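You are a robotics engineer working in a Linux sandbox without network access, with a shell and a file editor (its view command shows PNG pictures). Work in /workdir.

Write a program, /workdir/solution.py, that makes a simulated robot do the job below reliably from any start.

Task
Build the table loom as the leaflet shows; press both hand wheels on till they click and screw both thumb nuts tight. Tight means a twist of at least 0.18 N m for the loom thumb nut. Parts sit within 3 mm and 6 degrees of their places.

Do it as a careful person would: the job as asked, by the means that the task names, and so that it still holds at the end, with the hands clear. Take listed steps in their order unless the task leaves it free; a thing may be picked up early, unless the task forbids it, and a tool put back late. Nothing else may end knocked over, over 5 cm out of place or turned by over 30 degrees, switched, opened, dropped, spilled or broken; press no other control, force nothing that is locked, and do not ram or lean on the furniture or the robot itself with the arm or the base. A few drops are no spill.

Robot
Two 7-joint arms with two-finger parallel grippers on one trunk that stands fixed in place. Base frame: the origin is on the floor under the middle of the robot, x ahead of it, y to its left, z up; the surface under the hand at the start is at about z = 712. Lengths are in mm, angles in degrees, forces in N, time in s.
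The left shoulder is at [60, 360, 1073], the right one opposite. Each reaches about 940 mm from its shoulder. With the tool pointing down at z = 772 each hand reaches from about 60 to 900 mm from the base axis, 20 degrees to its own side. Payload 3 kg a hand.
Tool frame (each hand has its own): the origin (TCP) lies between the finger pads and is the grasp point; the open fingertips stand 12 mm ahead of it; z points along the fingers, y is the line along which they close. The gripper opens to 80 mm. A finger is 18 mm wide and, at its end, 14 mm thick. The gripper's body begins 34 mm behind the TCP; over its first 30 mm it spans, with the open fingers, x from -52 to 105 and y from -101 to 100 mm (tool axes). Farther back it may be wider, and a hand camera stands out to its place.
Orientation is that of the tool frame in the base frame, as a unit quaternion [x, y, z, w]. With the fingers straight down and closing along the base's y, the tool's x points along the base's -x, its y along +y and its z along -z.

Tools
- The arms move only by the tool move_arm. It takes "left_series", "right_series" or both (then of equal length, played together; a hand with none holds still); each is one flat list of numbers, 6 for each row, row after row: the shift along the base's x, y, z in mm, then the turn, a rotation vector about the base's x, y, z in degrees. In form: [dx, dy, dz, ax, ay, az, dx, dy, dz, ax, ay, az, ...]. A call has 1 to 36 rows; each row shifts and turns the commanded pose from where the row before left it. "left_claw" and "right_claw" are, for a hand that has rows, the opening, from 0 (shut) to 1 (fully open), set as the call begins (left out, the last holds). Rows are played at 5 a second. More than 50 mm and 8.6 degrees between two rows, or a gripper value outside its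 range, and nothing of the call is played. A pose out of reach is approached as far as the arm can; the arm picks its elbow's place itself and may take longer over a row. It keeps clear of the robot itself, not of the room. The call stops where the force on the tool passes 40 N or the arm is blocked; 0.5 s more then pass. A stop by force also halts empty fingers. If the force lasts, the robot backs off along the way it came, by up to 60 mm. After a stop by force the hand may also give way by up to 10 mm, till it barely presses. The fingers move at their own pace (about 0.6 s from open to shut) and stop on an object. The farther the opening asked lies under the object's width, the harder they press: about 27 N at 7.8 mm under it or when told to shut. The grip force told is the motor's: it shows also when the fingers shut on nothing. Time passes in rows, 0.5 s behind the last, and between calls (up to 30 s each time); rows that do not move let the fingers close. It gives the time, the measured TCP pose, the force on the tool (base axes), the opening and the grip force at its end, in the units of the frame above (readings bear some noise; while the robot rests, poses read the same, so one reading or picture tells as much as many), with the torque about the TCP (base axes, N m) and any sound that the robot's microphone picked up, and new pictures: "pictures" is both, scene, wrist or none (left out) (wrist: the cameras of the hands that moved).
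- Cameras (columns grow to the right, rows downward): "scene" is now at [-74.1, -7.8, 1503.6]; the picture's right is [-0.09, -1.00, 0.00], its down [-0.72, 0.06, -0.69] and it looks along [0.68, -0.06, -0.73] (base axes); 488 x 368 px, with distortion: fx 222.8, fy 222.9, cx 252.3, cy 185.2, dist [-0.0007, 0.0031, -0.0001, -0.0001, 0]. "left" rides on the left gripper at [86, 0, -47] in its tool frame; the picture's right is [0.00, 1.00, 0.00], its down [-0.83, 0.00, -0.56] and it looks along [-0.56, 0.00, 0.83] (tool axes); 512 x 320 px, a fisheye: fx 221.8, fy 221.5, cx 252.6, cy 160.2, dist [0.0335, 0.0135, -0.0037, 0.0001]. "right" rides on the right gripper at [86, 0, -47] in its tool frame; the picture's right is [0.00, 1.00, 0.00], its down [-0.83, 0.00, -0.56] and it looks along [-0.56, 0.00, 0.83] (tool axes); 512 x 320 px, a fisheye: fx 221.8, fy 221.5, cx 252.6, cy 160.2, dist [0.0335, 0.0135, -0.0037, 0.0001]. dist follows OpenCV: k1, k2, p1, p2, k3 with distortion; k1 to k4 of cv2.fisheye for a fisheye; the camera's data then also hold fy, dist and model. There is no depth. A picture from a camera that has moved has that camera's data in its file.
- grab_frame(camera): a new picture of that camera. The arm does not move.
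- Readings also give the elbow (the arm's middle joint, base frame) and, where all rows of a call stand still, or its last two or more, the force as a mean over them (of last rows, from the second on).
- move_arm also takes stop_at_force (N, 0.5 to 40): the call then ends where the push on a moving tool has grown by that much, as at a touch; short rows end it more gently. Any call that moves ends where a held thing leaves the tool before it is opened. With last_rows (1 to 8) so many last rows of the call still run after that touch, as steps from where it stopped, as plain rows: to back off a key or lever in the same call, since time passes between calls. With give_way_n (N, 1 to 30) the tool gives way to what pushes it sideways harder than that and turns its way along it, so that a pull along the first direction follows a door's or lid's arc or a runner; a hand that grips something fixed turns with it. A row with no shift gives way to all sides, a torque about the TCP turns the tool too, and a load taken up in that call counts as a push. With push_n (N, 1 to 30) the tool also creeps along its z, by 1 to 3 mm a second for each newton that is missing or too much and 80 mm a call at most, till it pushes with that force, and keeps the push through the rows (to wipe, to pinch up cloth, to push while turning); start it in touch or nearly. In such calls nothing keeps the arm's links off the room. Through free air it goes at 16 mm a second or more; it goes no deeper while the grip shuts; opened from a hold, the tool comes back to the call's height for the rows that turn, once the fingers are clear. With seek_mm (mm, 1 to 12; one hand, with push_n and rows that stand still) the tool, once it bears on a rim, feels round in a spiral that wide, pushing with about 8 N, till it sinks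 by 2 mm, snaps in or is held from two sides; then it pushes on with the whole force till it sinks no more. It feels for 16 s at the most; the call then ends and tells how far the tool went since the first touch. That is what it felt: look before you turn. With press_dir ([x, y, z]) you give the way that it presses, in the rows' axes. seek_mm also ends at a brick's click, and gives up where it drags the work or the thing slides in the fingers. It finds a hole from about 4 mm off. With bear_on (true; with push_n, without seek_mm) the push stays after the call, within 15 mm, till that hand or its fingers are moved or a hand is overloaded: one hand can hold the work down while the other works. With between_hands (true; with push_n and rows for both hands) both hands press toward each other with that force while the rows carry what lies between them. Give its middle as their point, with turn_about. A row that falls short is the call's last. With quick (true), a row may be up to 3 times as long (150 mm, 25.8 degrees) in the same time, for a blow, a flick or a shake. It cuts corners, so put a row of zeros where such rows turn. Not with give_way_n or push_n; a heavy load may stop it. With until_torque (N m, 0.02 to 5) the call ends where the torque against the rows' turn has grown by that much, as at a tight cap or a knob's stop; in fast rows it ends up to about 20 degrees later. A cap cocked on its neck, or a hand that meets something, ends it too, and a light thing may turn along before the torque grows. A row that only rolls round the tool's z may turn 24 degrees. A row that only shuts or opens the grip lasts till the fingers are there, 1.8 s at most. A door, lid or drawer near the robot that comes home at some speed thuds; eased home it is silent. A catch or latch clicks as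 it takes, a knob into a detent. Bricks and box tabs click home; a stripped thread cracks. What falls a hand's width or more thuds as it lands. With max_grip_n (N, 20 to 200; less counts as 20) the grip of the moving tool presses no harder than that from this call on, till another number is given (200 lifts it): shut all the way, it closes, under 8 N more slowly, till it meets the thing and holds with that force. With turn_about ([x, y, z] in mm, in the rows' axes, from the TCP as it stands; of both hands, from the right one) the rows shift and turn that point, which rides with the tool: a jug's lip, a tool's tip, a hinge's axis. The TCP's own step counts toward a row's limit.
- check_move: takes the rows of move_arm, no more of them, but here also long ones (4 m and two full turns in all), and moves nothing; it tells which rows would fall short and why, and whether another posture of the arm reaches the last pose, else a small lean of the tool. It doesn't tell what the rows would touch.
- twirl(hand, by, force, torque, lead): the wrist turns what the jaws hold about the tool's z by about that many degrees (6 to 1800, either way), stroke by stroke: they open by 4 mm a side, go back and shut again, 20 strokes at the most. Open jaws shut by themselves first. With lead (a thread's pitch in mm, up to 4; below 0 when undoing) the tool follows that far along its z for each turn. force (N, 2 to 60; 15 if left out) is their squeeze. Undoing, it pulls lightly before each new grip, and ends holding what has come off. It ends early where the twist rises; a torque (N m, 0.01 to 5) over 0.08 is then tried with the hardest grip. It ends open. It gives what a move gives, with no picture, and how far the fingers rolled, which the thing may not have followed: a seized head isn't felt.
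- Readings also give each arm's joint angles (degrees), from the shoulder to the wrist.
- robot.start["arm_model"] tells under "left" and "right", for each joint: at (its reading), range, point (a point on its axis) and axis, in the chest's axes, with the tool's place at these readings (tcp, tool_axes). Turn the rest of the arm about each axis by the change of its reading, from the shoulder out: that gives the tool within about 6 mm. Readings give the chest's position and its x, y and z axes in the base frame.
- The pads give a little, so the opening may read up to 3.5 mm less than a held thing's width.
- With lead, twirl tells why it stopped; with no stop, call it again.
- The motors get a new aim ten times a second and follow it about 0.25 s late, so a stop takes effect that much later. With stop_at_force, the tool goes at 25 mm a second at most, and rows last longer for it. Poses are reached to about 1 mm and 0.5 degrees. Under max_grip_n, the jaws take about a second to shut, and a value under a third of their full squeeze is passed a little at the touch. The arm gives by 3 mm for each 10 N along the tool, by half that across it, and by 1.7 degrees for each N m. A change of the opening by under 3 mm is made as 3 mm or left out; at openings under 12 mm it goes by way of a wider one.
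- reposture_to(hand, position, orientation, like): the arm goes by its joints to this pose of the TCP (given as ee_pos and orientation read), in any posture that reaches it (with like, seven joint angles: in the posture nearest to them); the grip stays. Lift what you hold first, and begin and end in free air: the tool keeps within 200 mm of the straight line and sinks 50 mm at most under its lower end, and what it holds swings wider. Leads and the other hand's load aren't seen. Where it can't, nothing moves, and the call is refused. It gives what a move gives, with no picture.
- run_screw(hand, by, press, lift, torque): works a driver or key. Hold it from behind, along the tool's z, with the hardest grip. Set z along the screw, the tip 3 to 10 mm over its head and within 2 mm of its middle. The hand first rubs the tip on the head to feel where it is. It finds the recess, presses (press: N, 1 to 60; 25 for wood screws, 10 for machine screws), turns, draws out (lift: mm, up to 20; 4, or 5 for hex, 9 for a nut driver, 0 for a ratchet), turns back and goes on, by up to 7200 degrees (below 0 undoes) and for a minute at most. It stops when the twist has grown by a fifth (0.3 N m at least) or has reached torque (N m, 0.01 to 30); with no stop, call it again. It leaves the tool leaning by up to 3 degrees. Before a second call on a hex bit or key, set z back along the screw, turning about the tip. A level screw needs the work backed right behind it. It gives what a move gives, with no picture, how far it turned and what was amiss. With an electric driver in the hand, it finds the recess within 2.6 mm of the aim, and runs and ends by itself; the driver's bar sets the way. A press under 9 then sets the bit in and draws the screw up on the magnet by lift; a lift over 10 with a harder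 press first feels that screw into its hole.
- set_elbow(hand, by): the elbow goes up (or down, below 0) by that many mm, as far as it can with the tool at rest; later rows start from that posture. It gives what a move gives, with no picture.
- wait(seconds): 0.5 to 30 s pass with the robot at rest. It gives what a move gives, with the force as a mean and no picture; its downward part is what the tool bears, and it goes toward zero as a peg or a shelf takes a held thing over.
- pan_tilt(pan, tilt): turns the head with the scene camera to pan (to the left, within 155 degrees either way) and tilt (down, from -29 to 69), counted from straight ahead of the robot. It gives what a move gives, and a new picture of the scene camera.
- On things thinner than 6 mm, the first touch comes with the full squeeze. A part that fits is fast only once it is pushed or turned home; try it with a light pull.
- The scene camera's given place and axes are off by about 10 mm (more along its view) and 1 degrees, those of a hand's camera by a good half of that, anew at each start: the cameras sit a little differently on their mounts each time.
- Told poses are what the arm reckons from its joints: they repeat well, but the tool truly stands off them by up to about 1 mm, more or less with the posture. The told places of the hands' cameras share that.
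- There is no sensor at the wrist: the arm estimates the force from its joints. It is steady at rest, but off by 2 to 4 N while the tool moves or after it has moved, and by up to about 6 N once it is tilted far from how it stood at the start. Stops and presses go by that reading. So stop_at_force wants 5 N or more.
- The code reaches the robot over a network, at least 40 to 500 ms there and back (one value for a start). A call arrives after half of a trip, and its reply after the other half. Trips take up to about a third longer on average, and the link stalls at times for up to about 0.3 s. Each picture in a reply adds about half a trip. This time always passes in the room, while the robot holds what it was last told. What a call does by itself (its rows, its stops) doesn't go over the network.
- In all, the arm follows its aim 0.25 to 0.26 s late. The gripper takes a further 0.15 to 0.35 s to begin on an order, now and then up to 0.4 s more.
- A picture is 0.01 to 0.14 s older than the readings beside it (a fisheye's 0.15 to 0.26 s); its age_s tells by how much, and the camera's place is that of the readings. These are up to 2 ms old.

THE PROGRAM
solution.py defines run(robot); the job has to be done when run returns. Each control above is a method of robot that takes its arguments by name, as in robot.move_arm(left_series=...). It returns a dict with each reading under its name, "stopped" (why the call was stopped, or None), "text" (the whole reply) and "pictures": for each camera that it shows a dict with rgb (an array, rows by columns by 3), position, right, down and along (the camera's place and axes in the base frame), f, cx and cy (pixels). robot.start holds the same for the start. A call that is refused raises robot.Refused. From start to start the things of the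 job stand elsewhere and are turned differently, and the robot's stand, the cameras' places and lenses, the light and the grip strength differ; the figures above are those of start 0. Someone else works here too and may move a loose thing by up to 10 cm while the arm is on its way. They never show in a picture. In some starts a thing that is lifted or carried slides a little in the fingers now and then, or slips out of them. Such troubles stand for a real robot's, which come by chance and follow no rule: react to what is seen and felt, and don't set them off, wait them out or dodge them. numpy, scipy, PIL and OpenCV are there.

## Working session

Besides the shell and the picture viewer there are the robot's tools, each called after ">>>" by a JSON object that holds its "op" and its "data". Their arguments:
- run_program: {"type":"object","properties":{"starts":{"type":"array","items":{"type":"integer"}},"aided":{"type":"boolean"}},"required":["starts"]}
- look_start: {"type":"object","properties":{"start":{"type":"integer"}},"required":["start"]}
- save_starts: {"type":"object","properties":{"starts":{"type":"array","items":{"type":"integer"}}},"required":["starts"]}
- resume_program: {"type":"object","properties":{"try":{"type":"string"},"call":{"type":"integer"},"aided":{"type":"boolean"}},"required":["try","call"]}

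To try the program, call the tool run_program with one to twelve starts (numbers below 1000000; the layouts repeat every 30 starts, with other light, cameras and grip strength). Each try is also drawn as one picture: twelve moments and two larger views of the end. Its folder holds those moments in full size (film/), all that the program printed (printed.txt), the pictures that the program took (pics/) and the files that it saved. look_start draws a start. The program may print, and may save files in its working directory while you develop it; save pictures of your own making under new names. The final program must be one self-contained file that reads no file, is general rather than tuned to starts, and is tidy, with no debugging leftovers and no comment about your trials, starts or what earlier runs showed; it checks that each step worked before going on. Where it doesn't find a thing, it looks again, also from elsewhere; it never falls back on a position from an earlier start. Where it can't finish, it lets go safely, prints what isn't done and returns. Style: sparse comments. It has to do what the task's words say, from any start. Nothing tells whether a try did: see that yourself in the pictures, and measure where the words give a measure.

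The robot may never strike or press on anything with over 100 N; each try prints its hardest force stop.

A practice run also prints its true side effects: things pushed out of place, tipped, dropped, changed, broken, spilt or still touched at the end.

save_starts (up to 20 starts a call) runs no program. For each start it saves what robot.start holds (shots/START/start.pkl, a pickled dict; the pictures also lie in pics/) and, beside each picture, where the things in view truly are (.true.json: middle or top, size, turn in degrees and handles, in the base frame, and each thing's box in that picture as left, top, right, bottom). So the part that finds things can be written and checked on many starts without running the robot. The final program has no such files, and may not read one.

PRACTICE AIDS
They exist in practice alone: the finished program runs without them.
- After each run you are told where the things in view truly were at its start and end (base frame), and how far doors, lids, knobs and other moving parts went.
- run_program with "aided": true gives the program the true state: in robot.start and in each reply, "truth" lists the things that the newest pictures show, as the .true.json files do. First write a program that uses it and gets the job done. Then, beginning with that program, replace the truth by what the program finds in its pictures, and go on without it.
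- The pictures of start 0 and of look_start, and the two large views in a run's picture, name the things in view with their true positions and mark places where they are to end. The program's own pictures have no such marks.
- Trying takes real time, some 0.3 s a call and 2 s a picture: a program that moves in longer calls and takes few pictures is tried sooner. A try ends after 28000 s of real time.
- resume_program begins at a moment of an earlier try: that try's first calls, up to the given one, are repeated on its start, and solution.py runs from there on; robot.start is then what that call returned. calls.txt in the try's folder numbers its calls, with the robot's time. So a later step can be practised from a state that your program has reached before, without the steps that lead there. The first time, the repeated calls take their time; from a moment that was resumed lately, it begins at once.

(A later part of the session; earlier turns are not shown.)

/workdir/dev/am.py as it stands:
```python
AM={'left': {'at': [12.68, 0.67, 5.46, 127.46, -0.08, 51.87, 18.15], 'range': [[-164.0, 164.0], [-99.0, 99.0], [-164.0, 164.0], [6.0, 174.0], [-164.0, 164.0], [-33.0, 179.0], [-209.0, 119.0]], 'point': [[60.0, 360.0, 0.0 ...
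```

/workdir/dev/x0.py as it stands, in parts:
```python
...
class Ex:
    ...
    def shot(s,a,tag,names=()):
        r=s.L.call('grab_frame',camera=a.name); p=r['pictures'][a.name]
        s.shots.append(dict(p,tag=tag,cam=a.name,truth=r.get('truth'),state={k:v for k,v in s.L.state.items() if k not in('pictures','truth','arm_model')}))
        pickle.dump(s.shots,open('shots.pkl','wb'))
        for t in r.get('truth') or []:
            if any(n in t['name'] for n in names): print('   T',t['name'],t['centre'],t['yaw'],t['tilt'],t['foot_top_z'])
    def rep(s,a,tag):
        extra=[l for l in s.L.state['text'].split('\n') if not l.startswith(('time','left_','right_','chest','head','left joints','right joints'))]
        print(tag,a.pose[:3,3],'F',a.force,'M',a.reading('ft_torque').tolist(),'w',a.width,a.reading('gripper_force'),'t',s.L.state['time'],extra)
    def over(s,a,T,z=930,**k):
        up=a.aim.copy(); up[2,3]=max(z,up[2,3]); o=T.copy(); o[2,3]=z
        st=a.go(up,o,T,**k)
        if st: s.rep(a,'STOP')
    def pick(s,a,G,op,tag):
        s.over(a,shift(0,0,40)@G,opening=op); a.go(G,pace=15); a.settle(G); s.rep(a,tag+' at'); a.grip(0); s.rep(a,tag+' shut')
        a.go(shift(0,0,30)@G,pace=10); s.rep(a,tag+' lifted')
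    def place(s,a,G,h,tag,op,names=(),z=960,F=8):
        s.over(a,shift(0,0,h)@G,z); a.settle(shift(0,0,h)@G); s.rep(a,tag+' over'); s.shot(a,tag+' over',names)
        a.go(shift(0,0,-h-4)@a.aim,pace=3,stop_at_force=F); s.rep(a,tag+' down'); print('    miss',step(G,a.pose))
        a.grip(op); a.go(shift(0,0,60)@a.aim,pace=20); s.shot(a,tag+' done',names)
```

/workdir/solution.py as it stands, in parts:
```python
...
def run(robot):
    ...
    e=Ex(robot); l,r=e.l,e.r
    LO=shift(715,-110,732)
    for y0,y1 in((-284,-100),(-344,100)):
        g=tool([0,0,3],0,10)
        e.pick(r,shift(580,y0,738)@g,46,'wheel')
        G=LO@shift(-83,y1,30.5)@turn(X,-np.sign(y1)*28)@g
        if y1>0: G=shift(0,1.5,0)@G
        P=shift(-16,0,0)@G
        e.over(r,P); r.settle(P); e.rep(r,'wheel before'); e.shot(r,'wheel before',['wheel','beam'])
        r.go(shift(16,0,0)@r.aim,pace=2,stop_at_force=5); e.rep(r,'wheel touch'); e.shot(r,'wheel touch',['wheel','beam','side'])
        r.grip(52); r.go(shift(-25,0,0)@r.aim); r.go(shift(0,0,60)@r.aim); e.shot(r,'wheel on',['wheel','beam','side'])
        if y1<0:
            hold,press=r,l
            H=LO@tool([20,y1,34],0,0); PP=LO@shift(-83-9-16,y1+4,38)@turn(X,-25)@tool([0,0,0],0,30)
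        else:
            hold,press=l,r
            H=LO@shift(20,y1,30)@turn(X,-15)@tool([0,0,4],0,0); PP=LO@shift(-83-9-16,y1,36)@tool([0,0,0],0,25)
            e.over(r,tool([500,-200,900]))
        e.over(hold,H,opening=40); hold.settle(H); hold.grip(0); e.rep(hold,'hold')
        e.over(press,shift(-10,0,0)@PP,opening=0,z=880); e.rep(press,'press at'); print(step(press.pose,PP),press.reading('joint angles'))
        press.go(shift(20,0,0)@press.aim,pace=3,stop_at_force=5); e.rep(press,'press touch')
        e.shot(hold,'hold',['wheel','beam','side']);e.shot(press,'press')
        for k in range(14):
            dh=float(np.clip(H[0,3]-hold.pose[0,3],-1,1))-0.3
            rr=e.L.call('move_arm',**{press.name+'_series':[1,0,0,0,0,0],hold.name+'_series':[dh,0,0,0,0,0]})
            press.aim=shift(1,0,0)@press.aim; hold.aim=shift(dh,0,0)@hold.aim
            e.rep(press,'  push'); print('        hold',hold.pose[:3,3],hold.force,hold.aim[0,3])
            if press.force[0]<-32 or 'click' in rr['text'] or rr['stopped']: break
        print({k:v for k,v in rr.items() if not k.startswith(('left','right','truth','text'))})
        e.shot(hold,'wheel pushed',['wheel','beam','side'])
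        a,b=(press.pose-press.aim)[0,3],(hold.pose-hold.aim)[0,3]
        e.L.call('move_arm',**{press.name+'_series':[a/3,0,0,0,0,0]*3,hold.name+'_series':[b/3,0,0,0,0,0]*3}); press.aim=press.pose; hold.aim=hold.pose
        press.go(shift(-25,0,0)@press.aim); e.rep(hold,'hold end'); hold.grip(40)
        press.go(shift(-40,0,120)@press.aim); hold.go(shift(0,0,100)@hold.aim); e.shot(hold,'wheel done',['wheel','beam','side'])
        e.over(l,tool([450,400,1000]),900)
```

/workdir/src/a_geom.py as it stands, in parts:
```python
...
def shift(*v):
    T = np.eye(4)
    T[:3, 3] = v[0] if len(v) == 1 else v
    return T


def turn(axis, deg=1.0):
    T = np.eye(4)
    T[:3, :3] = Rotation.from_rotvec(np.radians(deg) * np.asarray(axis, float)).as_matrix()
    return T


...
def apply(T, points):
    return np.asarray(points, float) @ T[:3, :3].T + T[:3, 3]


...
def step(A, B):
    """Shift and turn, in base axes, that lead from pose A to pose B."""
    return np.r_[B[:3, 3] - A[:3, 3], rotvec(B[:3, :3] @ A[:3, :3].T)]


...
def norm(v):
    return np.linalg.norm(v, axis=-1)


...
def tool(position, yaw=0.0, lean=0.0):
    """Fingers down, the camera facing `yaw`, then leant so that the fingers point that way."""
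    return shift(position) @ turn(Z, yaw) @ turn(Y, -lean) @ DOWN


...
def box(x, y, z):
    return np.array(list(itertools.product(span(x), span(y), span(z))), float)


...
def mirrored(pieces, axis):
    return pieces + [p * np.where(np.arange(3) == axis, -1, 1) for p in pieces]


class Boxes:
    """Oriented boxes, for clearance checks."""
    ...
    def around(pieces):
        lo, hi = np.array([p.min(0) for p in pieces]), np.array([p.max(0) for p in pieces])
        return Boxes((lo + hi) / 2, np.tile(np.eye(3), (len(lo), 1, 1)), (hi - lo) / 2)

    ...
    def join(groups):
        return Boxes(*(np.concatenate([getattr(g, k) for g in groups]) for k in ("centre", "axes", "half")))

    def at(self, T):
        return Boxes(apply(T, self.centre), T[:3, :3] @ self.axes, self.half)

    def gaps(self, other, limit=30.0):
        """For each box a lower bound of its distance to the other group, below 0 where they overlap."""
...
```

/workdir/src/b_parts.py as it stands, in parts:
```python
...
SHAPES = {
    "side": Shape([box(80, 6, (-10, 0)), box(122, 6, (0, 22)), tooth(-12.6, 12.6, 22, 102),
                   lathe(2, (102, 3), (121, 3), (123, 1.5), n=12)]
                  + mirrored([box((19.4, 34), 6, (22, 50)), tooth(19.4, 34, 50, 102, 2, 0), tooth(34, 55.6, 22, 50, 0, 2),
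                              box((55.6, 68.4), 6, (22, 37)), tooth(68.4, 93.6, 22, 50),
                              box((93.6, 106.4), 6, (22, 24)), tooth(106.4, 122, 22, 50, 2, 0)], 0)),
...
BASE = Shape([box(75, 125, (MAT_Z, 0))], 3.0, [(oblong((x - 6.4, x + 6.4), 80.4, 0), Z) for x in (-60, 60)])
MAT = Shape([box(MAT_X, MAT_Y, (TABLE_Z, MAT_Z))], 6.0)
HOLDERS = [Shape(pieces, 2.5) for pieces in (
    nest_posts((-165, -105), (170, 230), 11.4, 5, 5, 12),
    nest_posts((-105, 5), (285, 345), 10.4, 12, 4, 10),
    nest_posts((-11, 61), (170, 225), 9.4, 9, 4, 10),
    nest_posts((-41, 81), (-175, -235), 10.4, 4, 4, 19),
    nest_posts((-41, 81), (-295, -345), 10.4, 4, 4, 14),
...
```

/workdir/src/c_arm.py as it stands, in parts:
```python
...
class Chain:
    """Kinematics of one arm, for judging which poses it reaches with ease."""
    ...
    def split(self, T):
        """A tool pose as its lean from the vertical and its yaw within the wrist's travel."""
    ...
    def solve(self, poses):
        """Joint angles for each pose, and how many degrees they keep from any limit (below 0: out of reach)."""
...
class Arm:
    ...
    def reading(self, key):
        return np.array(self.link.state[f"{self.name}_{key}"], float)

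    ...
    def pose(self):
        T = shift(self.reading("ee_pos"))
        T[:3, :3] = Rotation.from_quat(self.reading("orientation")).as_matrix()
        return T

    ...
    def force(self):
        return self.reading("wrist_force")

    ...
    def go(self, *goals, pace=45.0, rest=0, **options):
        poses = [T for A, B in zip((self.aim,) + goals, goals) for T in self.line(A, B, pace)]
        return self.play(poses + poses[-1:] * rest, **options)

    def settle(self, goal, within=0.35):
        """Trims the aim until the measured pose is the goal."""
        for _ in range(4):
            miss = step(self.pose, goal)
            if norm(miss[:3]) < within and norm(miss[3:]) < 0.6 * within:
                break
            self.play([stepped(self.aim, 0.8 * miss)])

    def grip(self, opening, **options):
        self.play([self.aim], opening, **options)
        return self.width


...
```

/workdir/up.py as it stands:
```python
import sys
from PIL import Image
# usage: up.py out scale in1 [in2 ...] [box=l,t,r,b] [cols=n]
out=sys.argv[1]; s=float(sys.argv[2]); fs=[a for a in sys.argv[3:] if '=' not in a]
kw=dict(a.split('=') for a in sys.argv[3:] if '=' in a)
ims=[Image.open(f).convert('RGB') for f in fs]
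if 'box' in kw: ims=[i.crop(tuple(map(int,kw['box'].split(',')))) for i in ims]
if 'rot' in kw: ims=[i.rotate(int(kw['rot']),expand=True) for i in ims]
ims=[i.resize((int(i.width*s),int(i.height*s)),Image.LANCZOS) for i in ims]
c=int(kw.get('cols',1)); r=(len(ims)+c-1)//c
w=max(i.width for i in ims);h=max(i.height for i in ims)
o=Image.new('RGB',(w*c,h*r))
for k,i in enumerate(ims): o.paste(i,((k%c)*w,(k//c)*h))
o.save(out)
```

View /workdir/tmp/a.png

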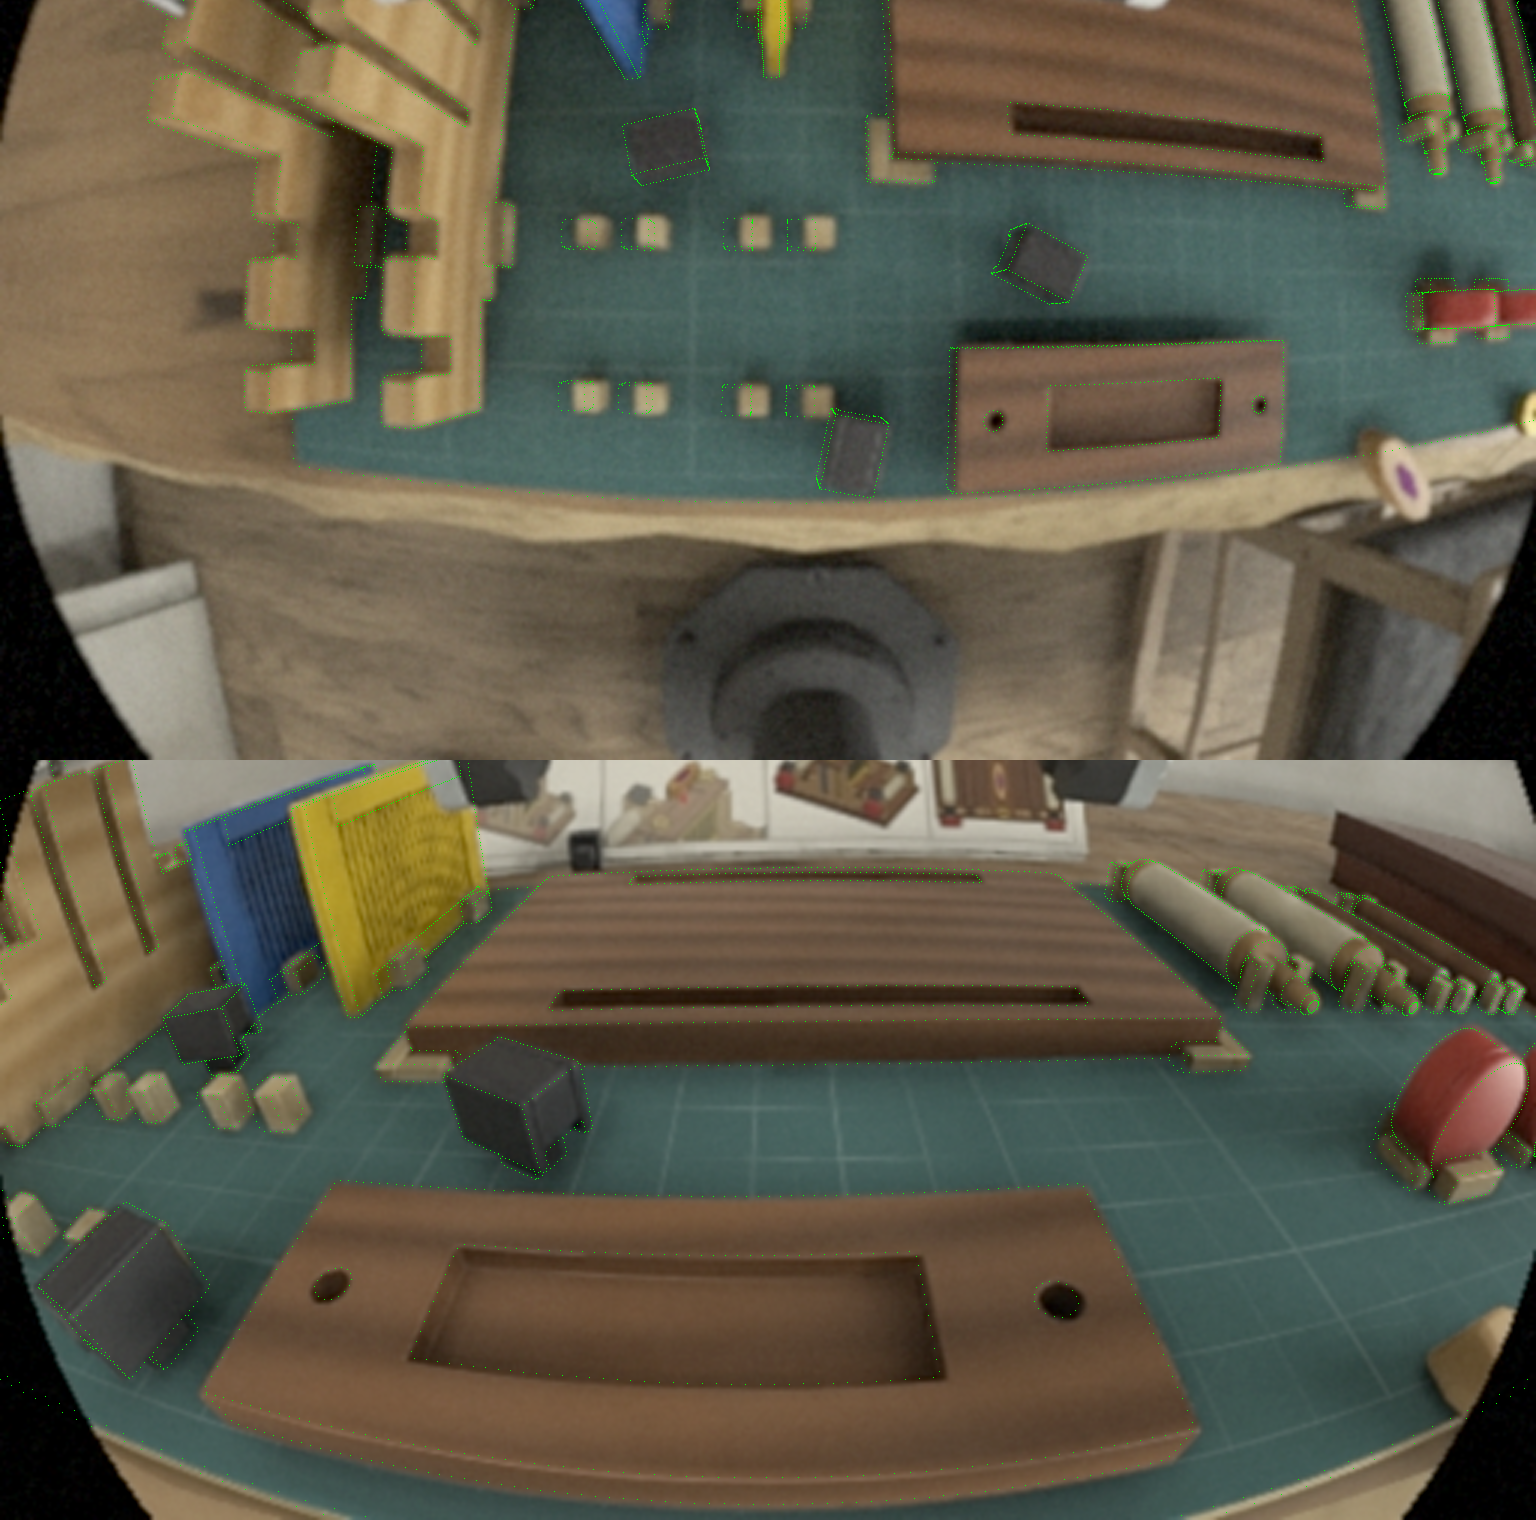

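```bash
cd /workdir; sed -i 's/nest_posts((-165, -105), (170, 230), 11.4, 5, 5, 12)/nest_posts((-165, -105), (165, 225), 11.4, 5, 5, 12)/' src/b_parts.py
cat > dev/two.py <<'E'
import os; os.chdir('/workdir')
for f in('src/a_geom.py','src/b_parts.py','src/c_arm.py','dev/am.py'): exec(open(f).read())
np.set_printoptions(precision=1,suppress=True,linewidth=170)
def hand(w):
    h=w/2
    return Boxes.around(mirrored([box(9,(h,h+14),(-6,12)),box(10,(h+1,h+20),(-15,-6)),box(10.5,(h+1,h+26),(-35,-15))],1)+
      [box(21,102,(-48,-34)),box(27,102,(-60,-48)),box(32,102,(-110,-60)),box((-52,-28),15,(-80,-45)),box((72,105),15,(-80,-43)),box((30,100),15,(-125,-65)),box(48,48,(-260,-110))])
C={k:Chain(AM[k],shift(0,0,1073.2)) for k in AM}
def balls(c,q,T):
    R,p=np.eye(3),np.zeros(3); P=[];A=[]
    for point,axis,a in zip(c.point,c.axis,q-c.at):
        P.append(R@point+p);A.append(R@axis); R=R@turn(axis,a)[:3,:3]; p=P[-1]-R@point
    w=P[4]; B=[(w+A[4]*d,60) for d in(0,70,140,210,280,350)]+[(w+A[5]*s*60+A[4]*d,50) for s in(-1,1) for d in(0,80,160)]
    B+=[(apply(T,[0,0,-z]),55) for z in(130,190,250)]+[(apply(T,[0,y,-70]),40) for y in(-70,0,70)]+[(apply(T,[85,0,-65]),25),(apply(T,[0,0,-10]),25)]
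    return np.array([np.r_[a,b] for a,b in B])
def apart(a,b): return (norm(a[:,None,:3]-b[:,:3])-a[:,None,3]-b[:,3]).min()
def world(K):
    t=[(BASE,K),(MAT,K)]+[(h,K) for h in HOLDERS]
    for x in(-60,60):
        t.append((SHAPES['side'],K@shift(x,0,0)@turn(Z,90)))
        for y in(-100,100): t.append((SHAPES['key'],K@shift(x,y,51)@turn(Z,90)))
    for y in(170,225): t.append((SHAPES['heddle'],K@shift(25,y,-14)))
    t.append((SHAPES['bar'],K@shift(-172,30,-1)@turn(Z,90)))
    for y in(-100,100): t+=[(SHAPES['wheel'],K@shift(-82,y,30)),(SHAPES['beam'],K@shift(0,y,30))]
    return Boxes.join([s.boxes.at(T) for s,T in t])
def cands(name,poses,W,w):
    q,m=C[name].solve([p for _,p in poses]); H=hand(w); out=[]
    for (tag,T),qq,mm in zip(poses,q,m):
        if mm<0: continue
        g=H.at(T).gaps(W); g=g[6:].min() if g[:6].min()>0 else -1
        if g>3: out.append((tag,T,qq,mm,g,balls(C[name],qq,T)))
    return out
for off in(0,-100):
  K=shift(715,-110+off,732); W=world(K)
  for y in(-100,100):
    hold=[(('barrel',x,roll,lean,yaw),K@shift(x,y,30)@turn(X,roll)@turn(Y,-lean)@tool([0,0,3],yaw)) for x in(-20,0,20,34) for roll in range(-40,41,10) for lean in(-20,-10,0,15,30) for yaw in(0,180)]
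    press=[]
    for yaw in range(-180,180,15):
      for roll in range(-45,46,15):
        for lean in(15,30,45,60):
            T=turn(X,roll)@turn(Y,-lean)@tool([0,0,0],yaw); tip=apply(T,box(9,14,(12,))); w=np.exp((tip[:,0]-tip[:,0].max())/.5); c=w@tip/w.sum(); c[0]=tip[:,0].max()
            press.append(((roll,lean,yaw),K@shift(np.array([-93,y,30])-c)@T))
    for hn,pn in(('left','right'),('right','left')):
        Hc=cands(hn,hold,W,36); Pc=cands(pn,press,W,0)
        res=sorted([(min(apart(h[5],p[5])/4,h[3]*1.5+3,p[3]*1.5+3,h[4]*2,p[4]*2),apart(h[5],p[5]),h[0],h[3],h[4],p[0],p[3],p[4]) for h in Hc for p in Pc],reverse=True)
        print(off,y,'hold',hn,len(Hc),len(Pc))
        for r in res[:4]: print('   ',[round(float(v),1) if not isinstance(v,tuple) else v for v in r])
E
time python3 dev/two.py
```

```text
0 -100 hold left 0 182
0 -100 hold right 55 152
    [17.4, 69.7, ('barrel', 0, 30, -10, 180), 17.2, 9.7, (30, 60, -150), 19.4, 13.8]
    [17.2, 68.9, ('barrel', 0, 30, -10, 180), 17.2, 9.7, (15, 60, -165), 19.2, 18.1]
    [16.9, 74.9, ('barrel', 0, 30, -20, 180), 18.3, 8.4, (30, 60, -150), 19.4, 13.8]
    [16.9, 74.8, ('barrel', 0, 30, -20, 180), 18.3, 8.4, (30, 45, -135), 16.4, 21.4]
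0 100 hold left 9 179
    [9.3, 37.4, ('barrel', 0, 10, 0, 180), 16.3, 10.3, (0, 45, -150), 17.7, 14.2]
    [7.9, 31.4, ('barrel', 0, 10, 0, 180), 16.3, 10.3, (0, 45, -165), 18.3, 20.5]
    [7.3, 30.2, ('barrel', 0, 10, 0, 180), 16.3, 10.3, (15, 45, -150), 2.9, 17.6]
    [7.1, 37.5, ('barrel', 0, 10, 0, 180), 16.3, 10.3, (0, 45, -135), 17.1, 3.5]
0 100 hold right 14 168
    [10.7, 67.0, ('barrel', 0, 10, -10, 180), 19.2, 5.4, (-30, 30, -15), 5.8, 20.3]
    [10.7, 59.1, ('barrel', 0, 10, -10, 180), 19.2, 5.4, (15, 45, -135), 32.6, 9.5]
    [10.7, 59.0, ('barrel', 0, 10, -10, 180), 19.2, 5.4, (-30, 30, 0), 5.3, 10.6]
    [10.7, 58.3, ('barrel', 0, 10, -10, 180), 19.2, 5.4, (-30, 30, -30), 5.2, 13.8]
-100 -100 hold left 0 175
-100 -100 hold right 55 40
    [16.9, 74.7, ('barrel', 0, 30, -20, 180), 14.5, 8.4, (-30, 45, 135), 14.4, 9.5]
    [16.9, 74.7, ('barrel', 0, 30, -20, 180), 14.5, 8.4, (-15, 45, 135), 10.7, 9.5]
    [16.9, 72.5, ('barrel', 0, 30, -20, 180), 14.5, 8.4, (-15, 45, 150), 9.4, 21.1]
    [16.9, 70.8, ('barrel', 0, 30, -20, 180), 14.5, 8.4, (-15, 30, 15), 13.3, 9.0]
-100 100 hold left 0 176
-100 100 hold right 14 177
    [10.7, 67.0, ('barrel', 0, 10, -10, 180), 26.5, 5.4, (-30, 30, -15), 13.3, 20.3]
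    [10.7, 58.3, ('barrel', 0, 10, -10, 180), 26.5, 5.4, (-30, 30, -30), 12.7, 13.8]
    [10.7, 57.0, ('barrel', 0, 10, -10, 180), 26.5, 5.4, (15, 45, -135), 33.0, 9.5]
    [10.7, 56.7, ('barrel', 0, 10, -10, 180), 26.5, 5.4, (-30, 30, 0), 12.4, 10.6]
real	0m7.030s
user	0m7.098s
sys	0m0.071s
```

```bash
cd /workdir; python3 - <<'E'
s=open('dev/two.py').read()
a=s.index("    hold=["); b=s.index("    press=[]")
s=s[:a]+"    hold=[(('post',lean,yaw),K@tool([60,0,92],yaw,lean)) for lean in(-40,-30,-20,-10,0,10,20,30,40) for yaw in(90,-90)]\n"+s[b:]
s=s.replace("if g>3:","if g>2:").replace("h[4]*2,p[4]*2","p[4]*2").replace("res[:4]","res[:6]")
open('dev/two2.py','w').write(s)
E
python3 dev/two2.py
```

```text
0 -100 hold left 1 202
    [12.6, 141.1, ('post', -40, 90), 6.4, 4.5, (30, 15, 60), 28.3, 17.4]
    [12.6, 141.1, ('post', -40, 90), 6.4, 4.5, (30, 15, 75), 28.4, 17.4]
    [12.6, 135.2, ('post', -40, 90), 6.4, 4.5, (30, 15, 45), 28.3, 20.8]
    [12.6, 129.8, ('post', -40, 90), 6.4, 4.5, (45, 30, -75), 8.0, 6.4]
    [12.6, 128.9, ('post', -40, 90), 6.4, 4.5, (15, 15, 60), 29.3, 17.2]
    [12.6, 124.8, ('post', -40, 90), 6.4, 4.5, (15, 15, 45), 29.4, 17.2]
0 -100 hold right 15 172
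    [25.7, 102.8, ('post', -10, 90), 18.2, 3.0, (30, 60, -150), 19.4, 13.8]
    [24.7, 102.1, ('post', -10, 90), 18.2, 3.0, (0, 60, 165), 16.2, 12.3]
    [24.7, 99.2, ('post', 0, 90), 21.2, 3.0, (0, 60, 165), 16.2, 12.3]
    [24.6, 98.3, ('post', -10, 90), 18.2, 3.0, (30, 45, -165), 17.5, 13.8]
    [24.0, 96.2, ('post', 10, 90), 23.3, 3.0, (0, 60, 165), 16.2, 12.3]
    [24.0, 96.2, ('post', -10, -90), 16.9, 3.0, (0, 60, 165), 16.2, 12.3]
0 100 hold left 1 194
    [12.6, 66.4, ('post', -40, 90), 6.4, 4.5, (15, 30, 0), 16.1, 21.8]
    [12.6, 61.7, ('post', -40, 90), 6.4, 4.5, (15, 30, -15), 14.7, 9.0]
    [12.6, 54.0, ('post', -40, 90), 6.4, 4.5, (15, 30, 15), 16.9, 18.8]
    [12.4, 49.5, ('post', -40, 90), 6.4, 4.5, (0, 30, -15), 29.0, 25.0]
    [12.3, 49.4, ('post', -40, 90), 6.4, 4.5, (0, 45, -150), 17.7, 14.2]
    [12.3, 49.3, ('post', -40, 90), 6.4, 4.5, (0, 30, -30), 29.2, 23.8]
0 100 hold right 15 184
    [31.1, 124.6, ('post', -40, -90), 26.0, 4.5, (0, 30, -45), 32.4, 16.0]
    [31.1, 124.3, ('post', -40, -90), 26.0, 4.5, (-45, 15, 75), 19.5, 19.9]
    [30.4, 121.4, ('post', -40, -90), 26.0, 4.5, (0, 30, -60), 31.9, 16.0]
    [30.3, 121.3, ('post', -40, -90), 26.0, 4.5, (-30, 15, -90), 25.2, 16.8]
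    [29.6, 118.5, ('post', 30, 90), 25.7, 5.7, (0, 30, -45), 32.4, 16.0]
    [29.6, 118.5, ('post', -30, -90), 25.7, 5.7, (0, 30, -45), 32.4, 16.0]
-100 -100 hold left 0 193
-100 -100 hold right 16 52
    [20.6, 82.3, ('post', -30, 90), 20.2, 5.7, (-30, 45, 150), 13.7, 21.1]
    [20.6, 82.3, ('post', -40, 90), 16.8, 4.5, (-30, 45, 150), 13.7, 21.1]
    [20.5, 81.9, ('post', -20, 90), 22.9, 3.9, (-30, 45, 150), 13.7, 21.1]
    [20.2, 80.8, ('post', 10, -90), 13.9, 3.0, (-30, 45, 150), 13.7, 21.1]
    [20.2, 80.8, ('post', -10, 90), 24.9, 3.0, (-30, 45, 150), 13.7, 21.1]
    [19.8, 79.3, ('post', -40, 90), 16.8, 4.5, (-15, 45, -180), 11.6, 10.5]
-100 100 hold left 0 191
-100 100 hold right 16 195
    [35.0, 140.1, ('post', -40, -90), 27.8, 4.5, (-15, 30, -60), 26.9, 22.3]
    [34.1, 136.6, ('post', -40, -90), 27.8, 4.5, (-15, 30, -45), 27.5, 25.6]
    [33.7, 134.8, ('post', 30, 90), 28.2, 5.7, (-15, 30, -60), 26.9, 22.3]
    [33.7, 134.8, ('post', -30, -90), 28.1, 5.7, (-15, 30, -60), 26.9, 22.3]
    [32.8, 131.3, ('post', 30, 90), 28.2, 5.7, (-15, 30, -45), 27.5, 25.6]
    [32.8, 131.3, ('post', -30, -90), 28.1, 5.7, (-15, 30, -45), 27.5, 25.6]
```

```bash
cd /workdir; cat > dev/x4.py <<'E'
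def presser(K,y,roll,lean,yaw):
    T=turn(X,roll)@turn(Y,-lean)@tool([0,0,0],yaw); tip=apply(T,box(9,14,(12,))); w=np.exp((tip[:,0]-tip[:,0].max())/.5); c=w@tip/w.sum(); c[0]=tip[:,0].max()
    return K@shift(np.array([-92,y,30])-c)@T
def run(robot):
    robot.start.setdefault('arm_model',AM)
    e=Ex(robot); l,r=e.l,e.r
    LO=shift(715,-110,732)
    e.over(r,tool([500,-420,950]))
    g=tool([0,0,8],0,20)
    e.pick(r,shift(630,95,731)@turn(Z,-146+360)@g,36,'key')
    e.place(r,LO@shift(60,-100,51)@turn(Z,90)@g,20,'key',30,['key'])
    g=tool([-1,0,3],0,20)
    e.pick(r,shift(580,-344,738)@g,46,'wheel')
    G=LO@shift(-83,100,30.5)@g
    P=shift(-16,0,0)@G
    e.over(r,shift(0,0,60)@P); r.go(P,pace=10); r.settle(P); e.rep(r,'wheel before'); e.shot(r,'wheel before',['wheel','beam'])
    r.go(shift(16,0,0)@r.aim,pace=2,stop_at_force=5); e.rep(r,'wheel touch'); e.shot(r,'wheel touch',['wheel','beam','side'])
    r.grip(52); r.go(shift(-25,0,0)@r.aim); r.go(shift(0,0,60)@r.aim); e.shot(r,'wheel on',['wheel','beam','side'])
    H=LO@tool([60,0,92],90,-25)
    e.over(r,shift(0,0,50)@H,opening=35); r.go(H,pace=10); r.settle(H); r.grip(0); e.rep(r,'hold')
    for y,how in((-100,(-15,45,180)),(100,(0,30,-60))):
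        PP=presser(LO,y,*how)
        e.over(l,shift(-50,20,40)@PP,opening=0,z=860); l.go(shift(-8,0,0)@PP,pace=10); l.settle(shift(-8,0,0)@PP); e.rep(l,'press at'); print(step(l.pose,PP),l.reading('joint angles'))
        if norm(step(l.pose,PP))>12: return
        e.shot(l,'press',['wheel','beam','side'])
        l.go(shift(5,0,0)@l.aim)
        for k in range(20):
            l.go(shift(1,0,0)@l.aim)
            e.rep(l,'  push'); print('        hold',r.pose[:3,3],r.force)
            if l.force[0]<-30 or 'click' in e.L.state['text'] or e.L.state['stopped']: break
        e.shot(l,'wheel pushed',['wheel','beam','side']); e.shot(r,'wheel pushed',['wheel','beam','side'])
        l.go(shift(-25,0,0)@l.aim,pace=5); l.go(shift(-40,20,40)@l.aim)
    e.over(l,tool([450,400,1000]),900)
    r.grip(35); r.go(shift(0,0,60)@r.aim,pace=15); e.over(r,tool([620,-110,900])); e.shot(r,'end',['wheel','beam','side','key'])
E
cat src/a_geom.py src/c_arm.py dev/am.py dev/x0.py dev/x4.py > solution.py
python3 - <<'E'
exec(open('/workdir/dev/two.py').read().split('for off in')[0])
K=shift(715,-110,732);W=world(K)
for yaw in(-146,34):
  for lean in(-20,-10,0,10,20):
    T=shift(630,95,731)@turn(Z,yaw)@tool([0,0,8],0,lean); print(yaw,lean,hand(36).at(T).gaps(W),C['right'].solve([T])[1])
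print(hand(52).at(K@shift(-83,100,30.5)@tool([-1,0,3],0,20)).gaps(W))
print(hand(30).at(K@shift(60,-100,51)@turn(Z,90)@tool([0,0,8],0,20)).gaps(W))
E
```

```text
-146 -20 [  6.6  16.2  15.   -1.7  11.2  19.5 -15.4 -11.  -10.3  30.    7.   26.1  30. ] [33.5]
-146 -10 [  7.6  15.   12.5  -2.7  13.2  21.9  -8.1 -11.8  -3.5  30.   -2.3  15.8  30. ] [29.9]
-146 0 [  9.   14.   10.2  -3.   15.   24.   -6.2 -10.    2.   30.    2.8   7.   30. ] [24.6]
-146 10 [  7.6  12.9   6.9  -2.3  13.5  22.5 -14.2 -15.4  -4.5  30.    8.   -3.3  30. ] [16.9]
-146 20 [  6.6  12.9   6.9  -1.9  11.7  20.7 -21.3 -22.1 -12.6  30.   10.6  -7.2  28.9] [-1.]
34 -20 [ -1.9  11.7  20.7   6.6  12.9   6.9 -21.3 -22.1 -12.6  -9.7  30.   30.   28.9] [-1.]
34 -10 [ -2.3  13.5  22.5   7.6  12.9   6.9 -14.2 -15.4  -4.5  -9.7  30.   30.   30. ] [16.9]
34 0 [ -3.   15.   24.    9.   14.   10.2  -6.2 -10.    2.   -6.4  30.   30.   30. ] [24.6]
34 10 [ -2.7  13.2  21.9   7.6  15.   12.5  -8.1 -11.8  -3.5   2.2  29.1  30.   30. ] [29.9]
34 20 [ -1.7  11.2  19.5   6.6  16.2  15.  -15.4 -11.  -10.3  12.1  16.6  29.9  30. ] [33.5]
[ 5.4  7.5  7.5  5.4  7.5  7.5  9.9  9.   8.5 21.4 30.  30.  30. ]
[ 1.8  6.8  6.8  5.8  6.8  6.8 24.9 30.  30.  30.  30.  30.  30. ]
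```

```bash
cd /workdir; python3 - <<'E'
s=open('dev/x4.py').read()
s='\n'.join(l for l in s.split('\n') if ",'key'," not in l and "36,'key')" not in l)
open('dev/x4.py','w').write(s)
E
cat src/a_geom.py src/c_arm.py dev/am.py dev/x0.py dev/x4.py > solution.py; tail -32 solution.py | head -12
```

```text
def presser(K,y,roll,lean,yaw):
    T=turn(X,roll)@turn(Y,-lean)@tool([0,0,0],yaw); tip=apply(T,box(9,14,(12,))); w=np.exp((tip[:,0]-tip[:,0].max())/.5); c=w@tip/w.sum(); c[0]=tip[:,0].max()
    return K@shift(np.array([-92,y,30])-c)@T
def run(robot):
    robot.start.setdefault('arm_model',AM)
    e=Ex(robot); l,r=e.l,e.r
    LO=shift(715,-110,732)
    e.over(r,tool([500,-420,950]))
    g=tool([0,0,8],0,20)
    g=tool([-1,0,3],0,20)
    e.pick(r,shift(580,-344,738)@g,46,'wheel')
    G=LO@shift(-83,100,30.5)@g
```

>>> {"op": "resume_program", "data": {"try": "009_start22", "call": 145, "aided": true}}

```text
start 22: the program ran to its end; ended at 349 s after 92 calls; force stops 0; side effects: none; picture: runs/010_start22/film.png
truly, at the start (base frame, mm): loom side middle [665.0, 235.0, 784.0], turned 0.0 degrees; loom side middle [665.0, 175.0, 784.0], turned 0.0 degrees; loom beam middle [727.0, -285.0, 731.0], turned -90.0 degrees; loom rod middle [735.0, -405.0, 726.0], turned -90.0 degrees; blue heddle middle [740.0, 115.0, 757.0], turned -90.0 degrees; loom beam middle [727.0, -345.0, 731.0], turned -90.0 degrees; loom rod middle [735.0, -455.0, 726.0], turned -90.0 degrees; yellow heddle middle [740.0, 60.0, 757.0], turned -90.0 degrees; bearing key middle [514.0, 191.0, 731.0], turned 138.0 degrees; bearing key middle [511.0, 139.0, 731.0], turned -61.0 degrees; bearing key middle [606.0, -14.0, 731.0], turned -21.0 degrees; bearing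 key middle [630.0, 95.0, 731.0], turned -146.0 degrees; loom top bar middle [543.0, -80.0, 731.0], turned 0.0 degrees; loom shuttle middle [575.0, -210.0, 726.0], turned -90.0 degrees; loom hand wheel middle [580.0, -284.0, 738.0], turned -90.0 degrees; loom thumb nut middle [523.0, -458.0, 724.0], turned 155.0 degrees
truly, at the end (base frame, mm): loom side middle [658.0, -111.0, 788.0], turned -90.0 degrees; loom side middle [777.0, -111.0, 788.0], turned 90.0 degrees; loom beam middle [711.0, -11.0, 762.0], turned -90.0 degrees; loom rod middle [737.0, -404.0, 726.0], turned -90.0 degrees; blue heddle middle [741.0, 115.0, 757.0], turned -90.0 degrees; loom beam middle [710.0, -211.0, 762.0], turned -90.0 degrees; loom rod middle [737.0, -454.0, 726.0], turned -90.0 degrees; yellow heddle middle [741.0, 60.0, 757.0], turned -90.0 degrees; bearing key middle [657.0, -11.0, 783.0], turned 90.0 degrees; bearing key middle [778.0, -11.0, 783.0], turned -90.0 degrees; bearing key middle [658.0, -211.0, 783.0], turned 90.0 degrees; bearing key middle [631.0, 95.0, 731.0], turned -146.0 degrees; loom top bar middle [544.0, -81.0, 731.0], turned 0.0 degrees; loom shuttle middle [577.0, -211.0, 726.0], turned -90.0 degrees; loom hand wheel middle [637.0, -211.0, 762.0], turned -90.0 degrees; loom thumb nut middle [525.0, -459.0, 724.0], turned 155.0 degrees
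775.9 -110.6  824.3] [5.2 0.8 1. ]
  push [609.3 -10.  763.2] F [-6.8 -0.4  0.2] M [0.14, 0.38, 0.06] w 0.0 29.9 t 325.9 []
        hold [ 776.  -110.8  824.3] [5.3 0.7 0.8]
  push [609.5 -10.  763.4] F [-7.8 -0.1  0.4] M [0.16, 0.38, 0.05] w 0.0 30.6 t 326.9 []
        hold [ 776.1 -110.8  824.3] [5.6 0.9 0.7]
  push [610.1 -10.2 763.6] F [-9.8  1.2  1.3] M [0.09, 0.36, 0.03] w 0.0 30.4 t 327.9 []
        hold [ 776.1 -110.8  824.3] [6.  0.9 0.7]
  push [610.3 -10.2 763.6] F [-10.5   0.    0.8] M [0.07, 0.39, 0.01] w 0.0 30.4 t 328.9 []
        hold [ 776.1 -110.8  824.3] [6.2 1.  0.8]
  push [611.1 -10.3 763.4] F [-12.6   0.2   1.5] M [0.13, 0.35, 0.03] w 0.0 30.0 t 329.9 []
        hold [ 776.2 -110.8  824.3] [6.9 1.2 0.8]
  push [611.6 -10.3 763.5] F [-15.    1.4   1.9] M [0.08, 0.35, 0.01] w 0.0 29.2 t 330.9 []
        hold [ 776.3 -110.9  824.3] [7.4 1.3 0.7]
  push [612.5 -10.3 763.6] F [-14.3   2.3   3.1] M [0.11, 0.38, 0.0] w 0.0 29.5 t 331.8 ['heard: snap']
        hold [ 776.3 -110.9  824.3] [7.6 1.2 0.8]
  push [612.7 -10.4 763.6] F [-15.7   2.3   2.5] M [0.13, 0.39, 0.01] w 0.0 29.9 t 332.8 []
        hold [ 776.3 -110.9  824.3] [8.1 1.3 0.8]
  push [613.3 -10.8 763.6] F [-17.3   3.    3.1] M [0.12, 0.43, -0.01] w 0.0 30.3 t 333.8 []
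        hold [ 776.4 -110.9  824.3] [8.7 1.5 0.8]
   T loom side [658.0, -111.0, 788.0] -90.0 0 [722.0, 855.0]
   T loom side [777.0, -112.0, 789.0] 90.0 1 [722.0, 856.0]
   T loom beam [712.0, -12.0, 762.0] -90.0 90 [747.0, 778.0]
   T loom beam [710.0, -212.0, 762.0] -90.0 90 [747.0, 777.0]
   T loom hand wheel [637.0, -211.0, 762.0] -90.0 90 [736.0, 788.0]
   T loom side [658.0, -111.0, 788.0] -90.0 0 [722.0, 855.0]
   T loom side [777.0, -112.0, 789.0] 90.0 1 [722.0, 856.0]
   T loom beam [712.0, -12.0, 762.0] -90.0 90 [747.0, 778.0]
   T loom beam [710.0, -212.0, 762.0] -90.0 90 [747.0, 777.0]
   T loom hand wheel [637.0, -211.0, 762.0] -90.0 90 [736.0, 788.0]
   T loom side [658.0, -111.0, 788.0] -90.0 0 [722.0, 855.0]
   T loom side [777.0, -111.0, 788.0] 90.0 0 [722.0, 855.0]
   T loom beam [711.0, -11.0, 762.0] -90.0 90 [747.0, 777.0]
   T loom beam [710.0, -211.0, 762.0] -90.0 90 [747.0, 777.0]
   T bearing key [657.0, -11.0, 783.0] 90.0 0 [769.0, 796.0]
   T bearing key [778.0, -11.0, 783.0] -90.0 0 [769.0, 796.0]
   T bearing key [658.0, -211.0, 783.0] 90.0 0 [769.0, 796.0]
   T bearing key [631.0, 95.0, 731.0] -146.0 0 [718.0, 744.0]
   T loom hand wheel [637.0, -211.0, 762.0] -90.0 90 [736.0, 788.0]
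```

```bash
cd /workdir; grep -v "^   T" runs/010_start22/printed.txt | cut -c1-150 | paste -sd'\n' | sed -e ':a;N;$!ba;s/\n        hold/ H/g' | sed 's/M \[[^]]*\]//' | head -48; grep "T loom hand" runs/010_start22/printed.txt; ls runs/010_start22/pics; python3 up.py tmp/a.png 1.5 $(ls runs/010_start22/pics/*.png | tail -9) cols=3 rot=180
```

```text
wheel at [ 579.1 -343.7  740.9] F [-0.4  0.9  1.3]  w 46.0 0.1 t 232.4 []
wheel shut [ 579.2 -343.8  740.9] F [-0.9  0.9  1.2]  w 39.1 42.9 t 234.3 []
wheel lifted [ 578.8 -343.7  770.8] F [-1.1  0.8  0.4]  w 39.1 42.8 t 235.9 []
wheel before [615.1 -10.1 765.5] F [-1.7 -0.7  1.8]  w 39.1 42.9 t 242.8 []
wheel touch [631.3 -10.7 765.6] F [-1.3  0.7  0. ]  w 39.1 42.2 t 245.6 []
hold [ 774.7 -110.   823.9] F [-0.5 -0.7  2. ]  w 12.0 42.3 t 263.6 []
press at [ 599.9 -209.4  764. ] F [ 0.6  0.1 -1.2]  w 0.0 30.0 t 276.7 []
[ 8.3 -0.1  0.   0.3 -0.3  0.1] [ 40.1  60.3   8.9  78.  -96.1  26.7 -46.5]
  push [ 606.5 -209.5  764. ] F [ 0.4  0.  -1.4]  w 0.0 30.3 t 279.1 [] H [ 774.7 -110.   823.9] [ 0.1 -0.1  1.7]
  push [ 607.4 -209.8  763.8] F [ 0.4  0.5 -1.4]  w 0.0 30.7 t 280.1 [] H [ 774.7 -110.   823.9] [-0.9  0.5  3.2]
  push [ 608.4 -209.8  764. ] F [ 0.5  0.6 -1.4]  w 0.0 30.2 t 281.1 [] H [ 774.7 -110.1  823.9] [-1.4  0.2  4.1]
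  push [ 609.5 -209.9  763.9] F [ 0.   0.8 -1. ]  w 0.0 30.3 t 282.1 [] H [ 774.7 -110.1  823.9] [-1.5  0.6  3.6]
  push [ 610.2 -209.   763.9] F [ 0.2  0.4 -1.2]  w 0.0 30.5 t 283.1 [] H [ 774.9 -110.   823.9] [-0.7 -0.3  4.1]
  push [ 610.3 -209.4  763.9] F [-2.3  0.4 -1.6]  w 0.0 30.3 t 284.0 [] H [ 774.9 -110.   823.9] [ 0.7 -1.4  3.4]
  push [ 610.5 -210.3  763.9] F [-3.7  0.4 -1.4]  w 0.0 30.2 t 285.0 [] H [ 774.9 -110.   823.9] [ 1.6 -0.4  2.5]
  push [ 610.9 -210.6  764. ] F [-5.7  0.  -1.5]  w 0.0 29.7 t 286.0 [] H [ 774.9 -109.8  823.9] [1.8 0.2 2.2]
  push [ 610.9 -210.5  763.9] F [-5.5  0.  -1.5]  w 0.0 30.1 t 287.0 [] H [ 774.9 -109.9  823.9] [1.9 0.1 2.3]
  push [ 611.7 -210.1  763.8] F [-5.9 -0.1 -1.1]  w 0.0 29.7 t 288.0 [] H [ 775.1 -109.6  823.9] [2.  0.6 2.3]
  push [ 611.9 -211.1  764.1] F [-7.4  0.1 -1.3]  w 0.0 30.0 t 289.0 [] H [ 775.1 -109.7  823.9] [2.7 0.8 2.3]
  push [ 611.9 -211.5  763.8] F [-9.3  0.1 -1.3]  w 0.0 30.3 t 289.9 [] H [ 775.1 -109.7  823.9] [2.7 0.8 2.3]
  push [ 612.  -211.6  763.3] F [-11.3   0.   -1. ]  w 0.0 30.2 t 290.9 [] H [ 775.2 -109.7  823.9] [3.2 1.  2.3]
  push [ 612.3 -212.1  764.1] F [-12.6   0.2  -0.9]  w 0.0 30.1 t 291.9 [] H [ 775.2 -109.7  823.9] [3.7 1.2 2.3]
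  push [ 612.3 -212.3  763.3] F [-14.4   0.4  -1. ]  w 0.0 30.1 t 292.9 [] H [ 775.4 -109.7  824.1] [4.2 1.4 2.3]
  push [ 612.5 -213.1  763.3] F [-16.1   0.3  -1.3]  w 0.0 30.5 t 293.9 [] H [ 775.4 -109.7  824.1] [4.8 1.5 2.3]
  push [ 612.8 -212.9  763.4] F [-16.2   0.2  -1.5]  w 0.0 30.0 t 294.9 [] H [ 775.5 -109.7  824.1] [5.  1.6 2.3]
  push [ 614.4 -213.2  763.7] F [-17.3   0.5  -1.4]  w 0.0 30.2 t 295.9 ['heard: snap'] H [ 776.1 -109.5  824. ] [4.7 1.5 1.2]
  push [ 614.4 -213.1  762.8] F [-17.7   0.2  -1. ]  w 0.0 30.6 t 296.8 [] H [ 776.1 -109.5  824.1] [4.6 1.5 1.2]
  push [ 614.7 -213.5  762.7] F [-18.9   0.   -1.1]  w 0.0 30.2 t 297.8 [] H [ 776.3 -109.5  824.1] [5.5 1.6 1.2]
press at [595.1  -9.7 763.3] F [ 1.  -1.5 -1. ]  w 0.0 30.2 t 312.7 []
[ 7.5  0.5  0.8 -0.1  0.   0.1] [ 29.3  42.8   3.3 107.7 -80.3  17.4  46.7]
  push [600.9  -9.4 763.6] F [ 0.4 -1.1 -0.8]  w 0.0 29.9 t 315.1 [] H [ 775.4 -109.8  824. ] [1.1 1.1 1.2]
  push [601.9  -9.6 763.8] F [ 0.1 -1.2 -0.6]  w 0.0 30.4 t 316.1 [] H [ 775.4 -109.8  824. ] [1.1 1.1 1.4]
  push [602.9  -9.7 763.5] F [ 0.  -1.3 -0.7]  w 0.0 29.9 t 317.1 [] H [ 775.4 -109.8  824. ] [1.1 1.1 1.4]
  push [603.9  -9.9 763.6] F [ 0.3 -1.6 -0.5]  w 0.0 30.3 t 318.0 [] H [ 775.4 -109.8  824. ] [1.2 1.1 1.2]
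  push [604.9  -8.8 763.3] F [ 0.5 -2.2 -0.6]  w 0.0 30.0 t 319.0 [] H [ 775.4 -109.8  824. ] [1.2 0.8 1.3]
  push [605.7  -9.3 763.4] F [ 0.  -2.3 -0.4]  w 0.0 29.9 t 320.0 [] H [ 775.5 -109.8  824. ] [1.6 1.1 1.4]
  push [606.3  -9.5 763.4] F [-0.8 -2.1 -0.7]  w 0.0 30.4 t 321.0 [] H [ 775.6 -109.8  824.1] [2.  1.4 1. ]
  push [606.8  -9.7 763.4] F [-1.9 -2.  -0.4]  w 0.0 30.1 t 322.0 [] H [ 775.6 -109.8  824.1] [2.5 1.5 1. ]
  push [607.6  -9.4 763.4] F [-3.7 -2.  -0.1]  w 0.0 30.6 t 323.0 [] H [ 775.7 -110.1  824.1] [3.2 1.1 1.1]
  push [607.9  -9.9 763.4] F [-4.3 -1.8 -0.1]  w 0.0 30.1 t 323.9 [] H [ 775.8 -110.1  824.1] [3.2 1.3 1. ]
  push [608.8 -10.  763.2] F [-5.9 -0.9  0.3]  w 0.0 30.1 t 324.9 [] H [ 775.9 -110.6  824.3] [5.2 0.8 1. ]
  push [609.3 -10.  763.2] F [-6.8 -0.4  0.2]  w 0.0 29.9 t 325.9 [] H [ 776.  -110.8  824.3] [5.3 0.7 0.8]
  push [609.5 -10.  763.4] F [-7.8 -0.1  0.4]  w 0.0 30.6 t 326.9 [] H [ 776.1 -110.8  824.3] [5.6 0.9 0.7]
  push [610.1 -10.2 763.6] F [-9.8  1.2  1.3]  w 0.0 30.4 t 327.9 [] H [ 776.1 -110.8  824.3] [6.  0.9 0.7]
  push [610.3 -10.2 763.6] F [-10.5   0.    0.8]  w 0.0 30.4 t 328.9 [] H [ 776.1 -110.8  824.3] [6.2 1.  0.8]
  push [611.1 -10.3 763.4] F [-12.6   0.2   1.5]  w 0.0 30.0 t 329.9 [] H [ 776.2 -110.8  824.3] [6.9 1.2 0.8]
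  push [611.6 -10.3 763.5] F [-15.    1.4   1.9]  w 0.0 29.2 t 330.9 [] H [ 776.3 -110.9  824.3] [7.4 1.3 0.7]
  push [612.5 -10.3 763.6] F [-14.3   2.3   3.1]  w 0.0 29.5 t 331.8 ['heard: snap'] H [ 776.3 -110.9  824.3] [7.6 1.2 0.8]
   T loom hand wheel [632.0, -210.0, 761.0] -90.0 90 [735.0, 788.0]
   T loom hand wheel [632.0, -210.0, 761.0] -90.0 90 [735.0, 788.0]
   T loom hand wheel [632.0, -210.0, 761.0] -90.0 90 [735.0, 788.0]
   T loom hand wheel [632.0, -210.0, 761.0] -90.0 90 [735.0, 788.0]
   T loom hand wheel [638.0, -211.0, 762.0] -90.0 90 [736.0, 788.0]
   T loom hand wheel [638.0, -211.0, 762.0] -90.0 90 [736.0, 788.0]
   T loom hand wheel [637.0, -211.0, 762.0] -90.0 90 [736.0, 788.0]
   T loom hand wheel [637.0, -211.0, 762.0] -90.0 90 [736.0, 788.0]
   T loom hand wheel [637.0, -211.0, 762.0] -90.0 90 [736.0, 788.0]
   T loom hand wheel [637.0, -211.0, 762.0] -90.0 90 [736.0, 788.0]
177_right.json
177_right.png
189_right.json
189_right.png
191_right.json
191_right.png
195_right.json
195_right.png
211_left.json
211_left.png
234_left.json
234_left.png
235_right.json
235_right.png
245_left.json
245_left.png
269_left.json
269_left.png
270_right.json
270_right.png
277_right.json
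277_right.png
```

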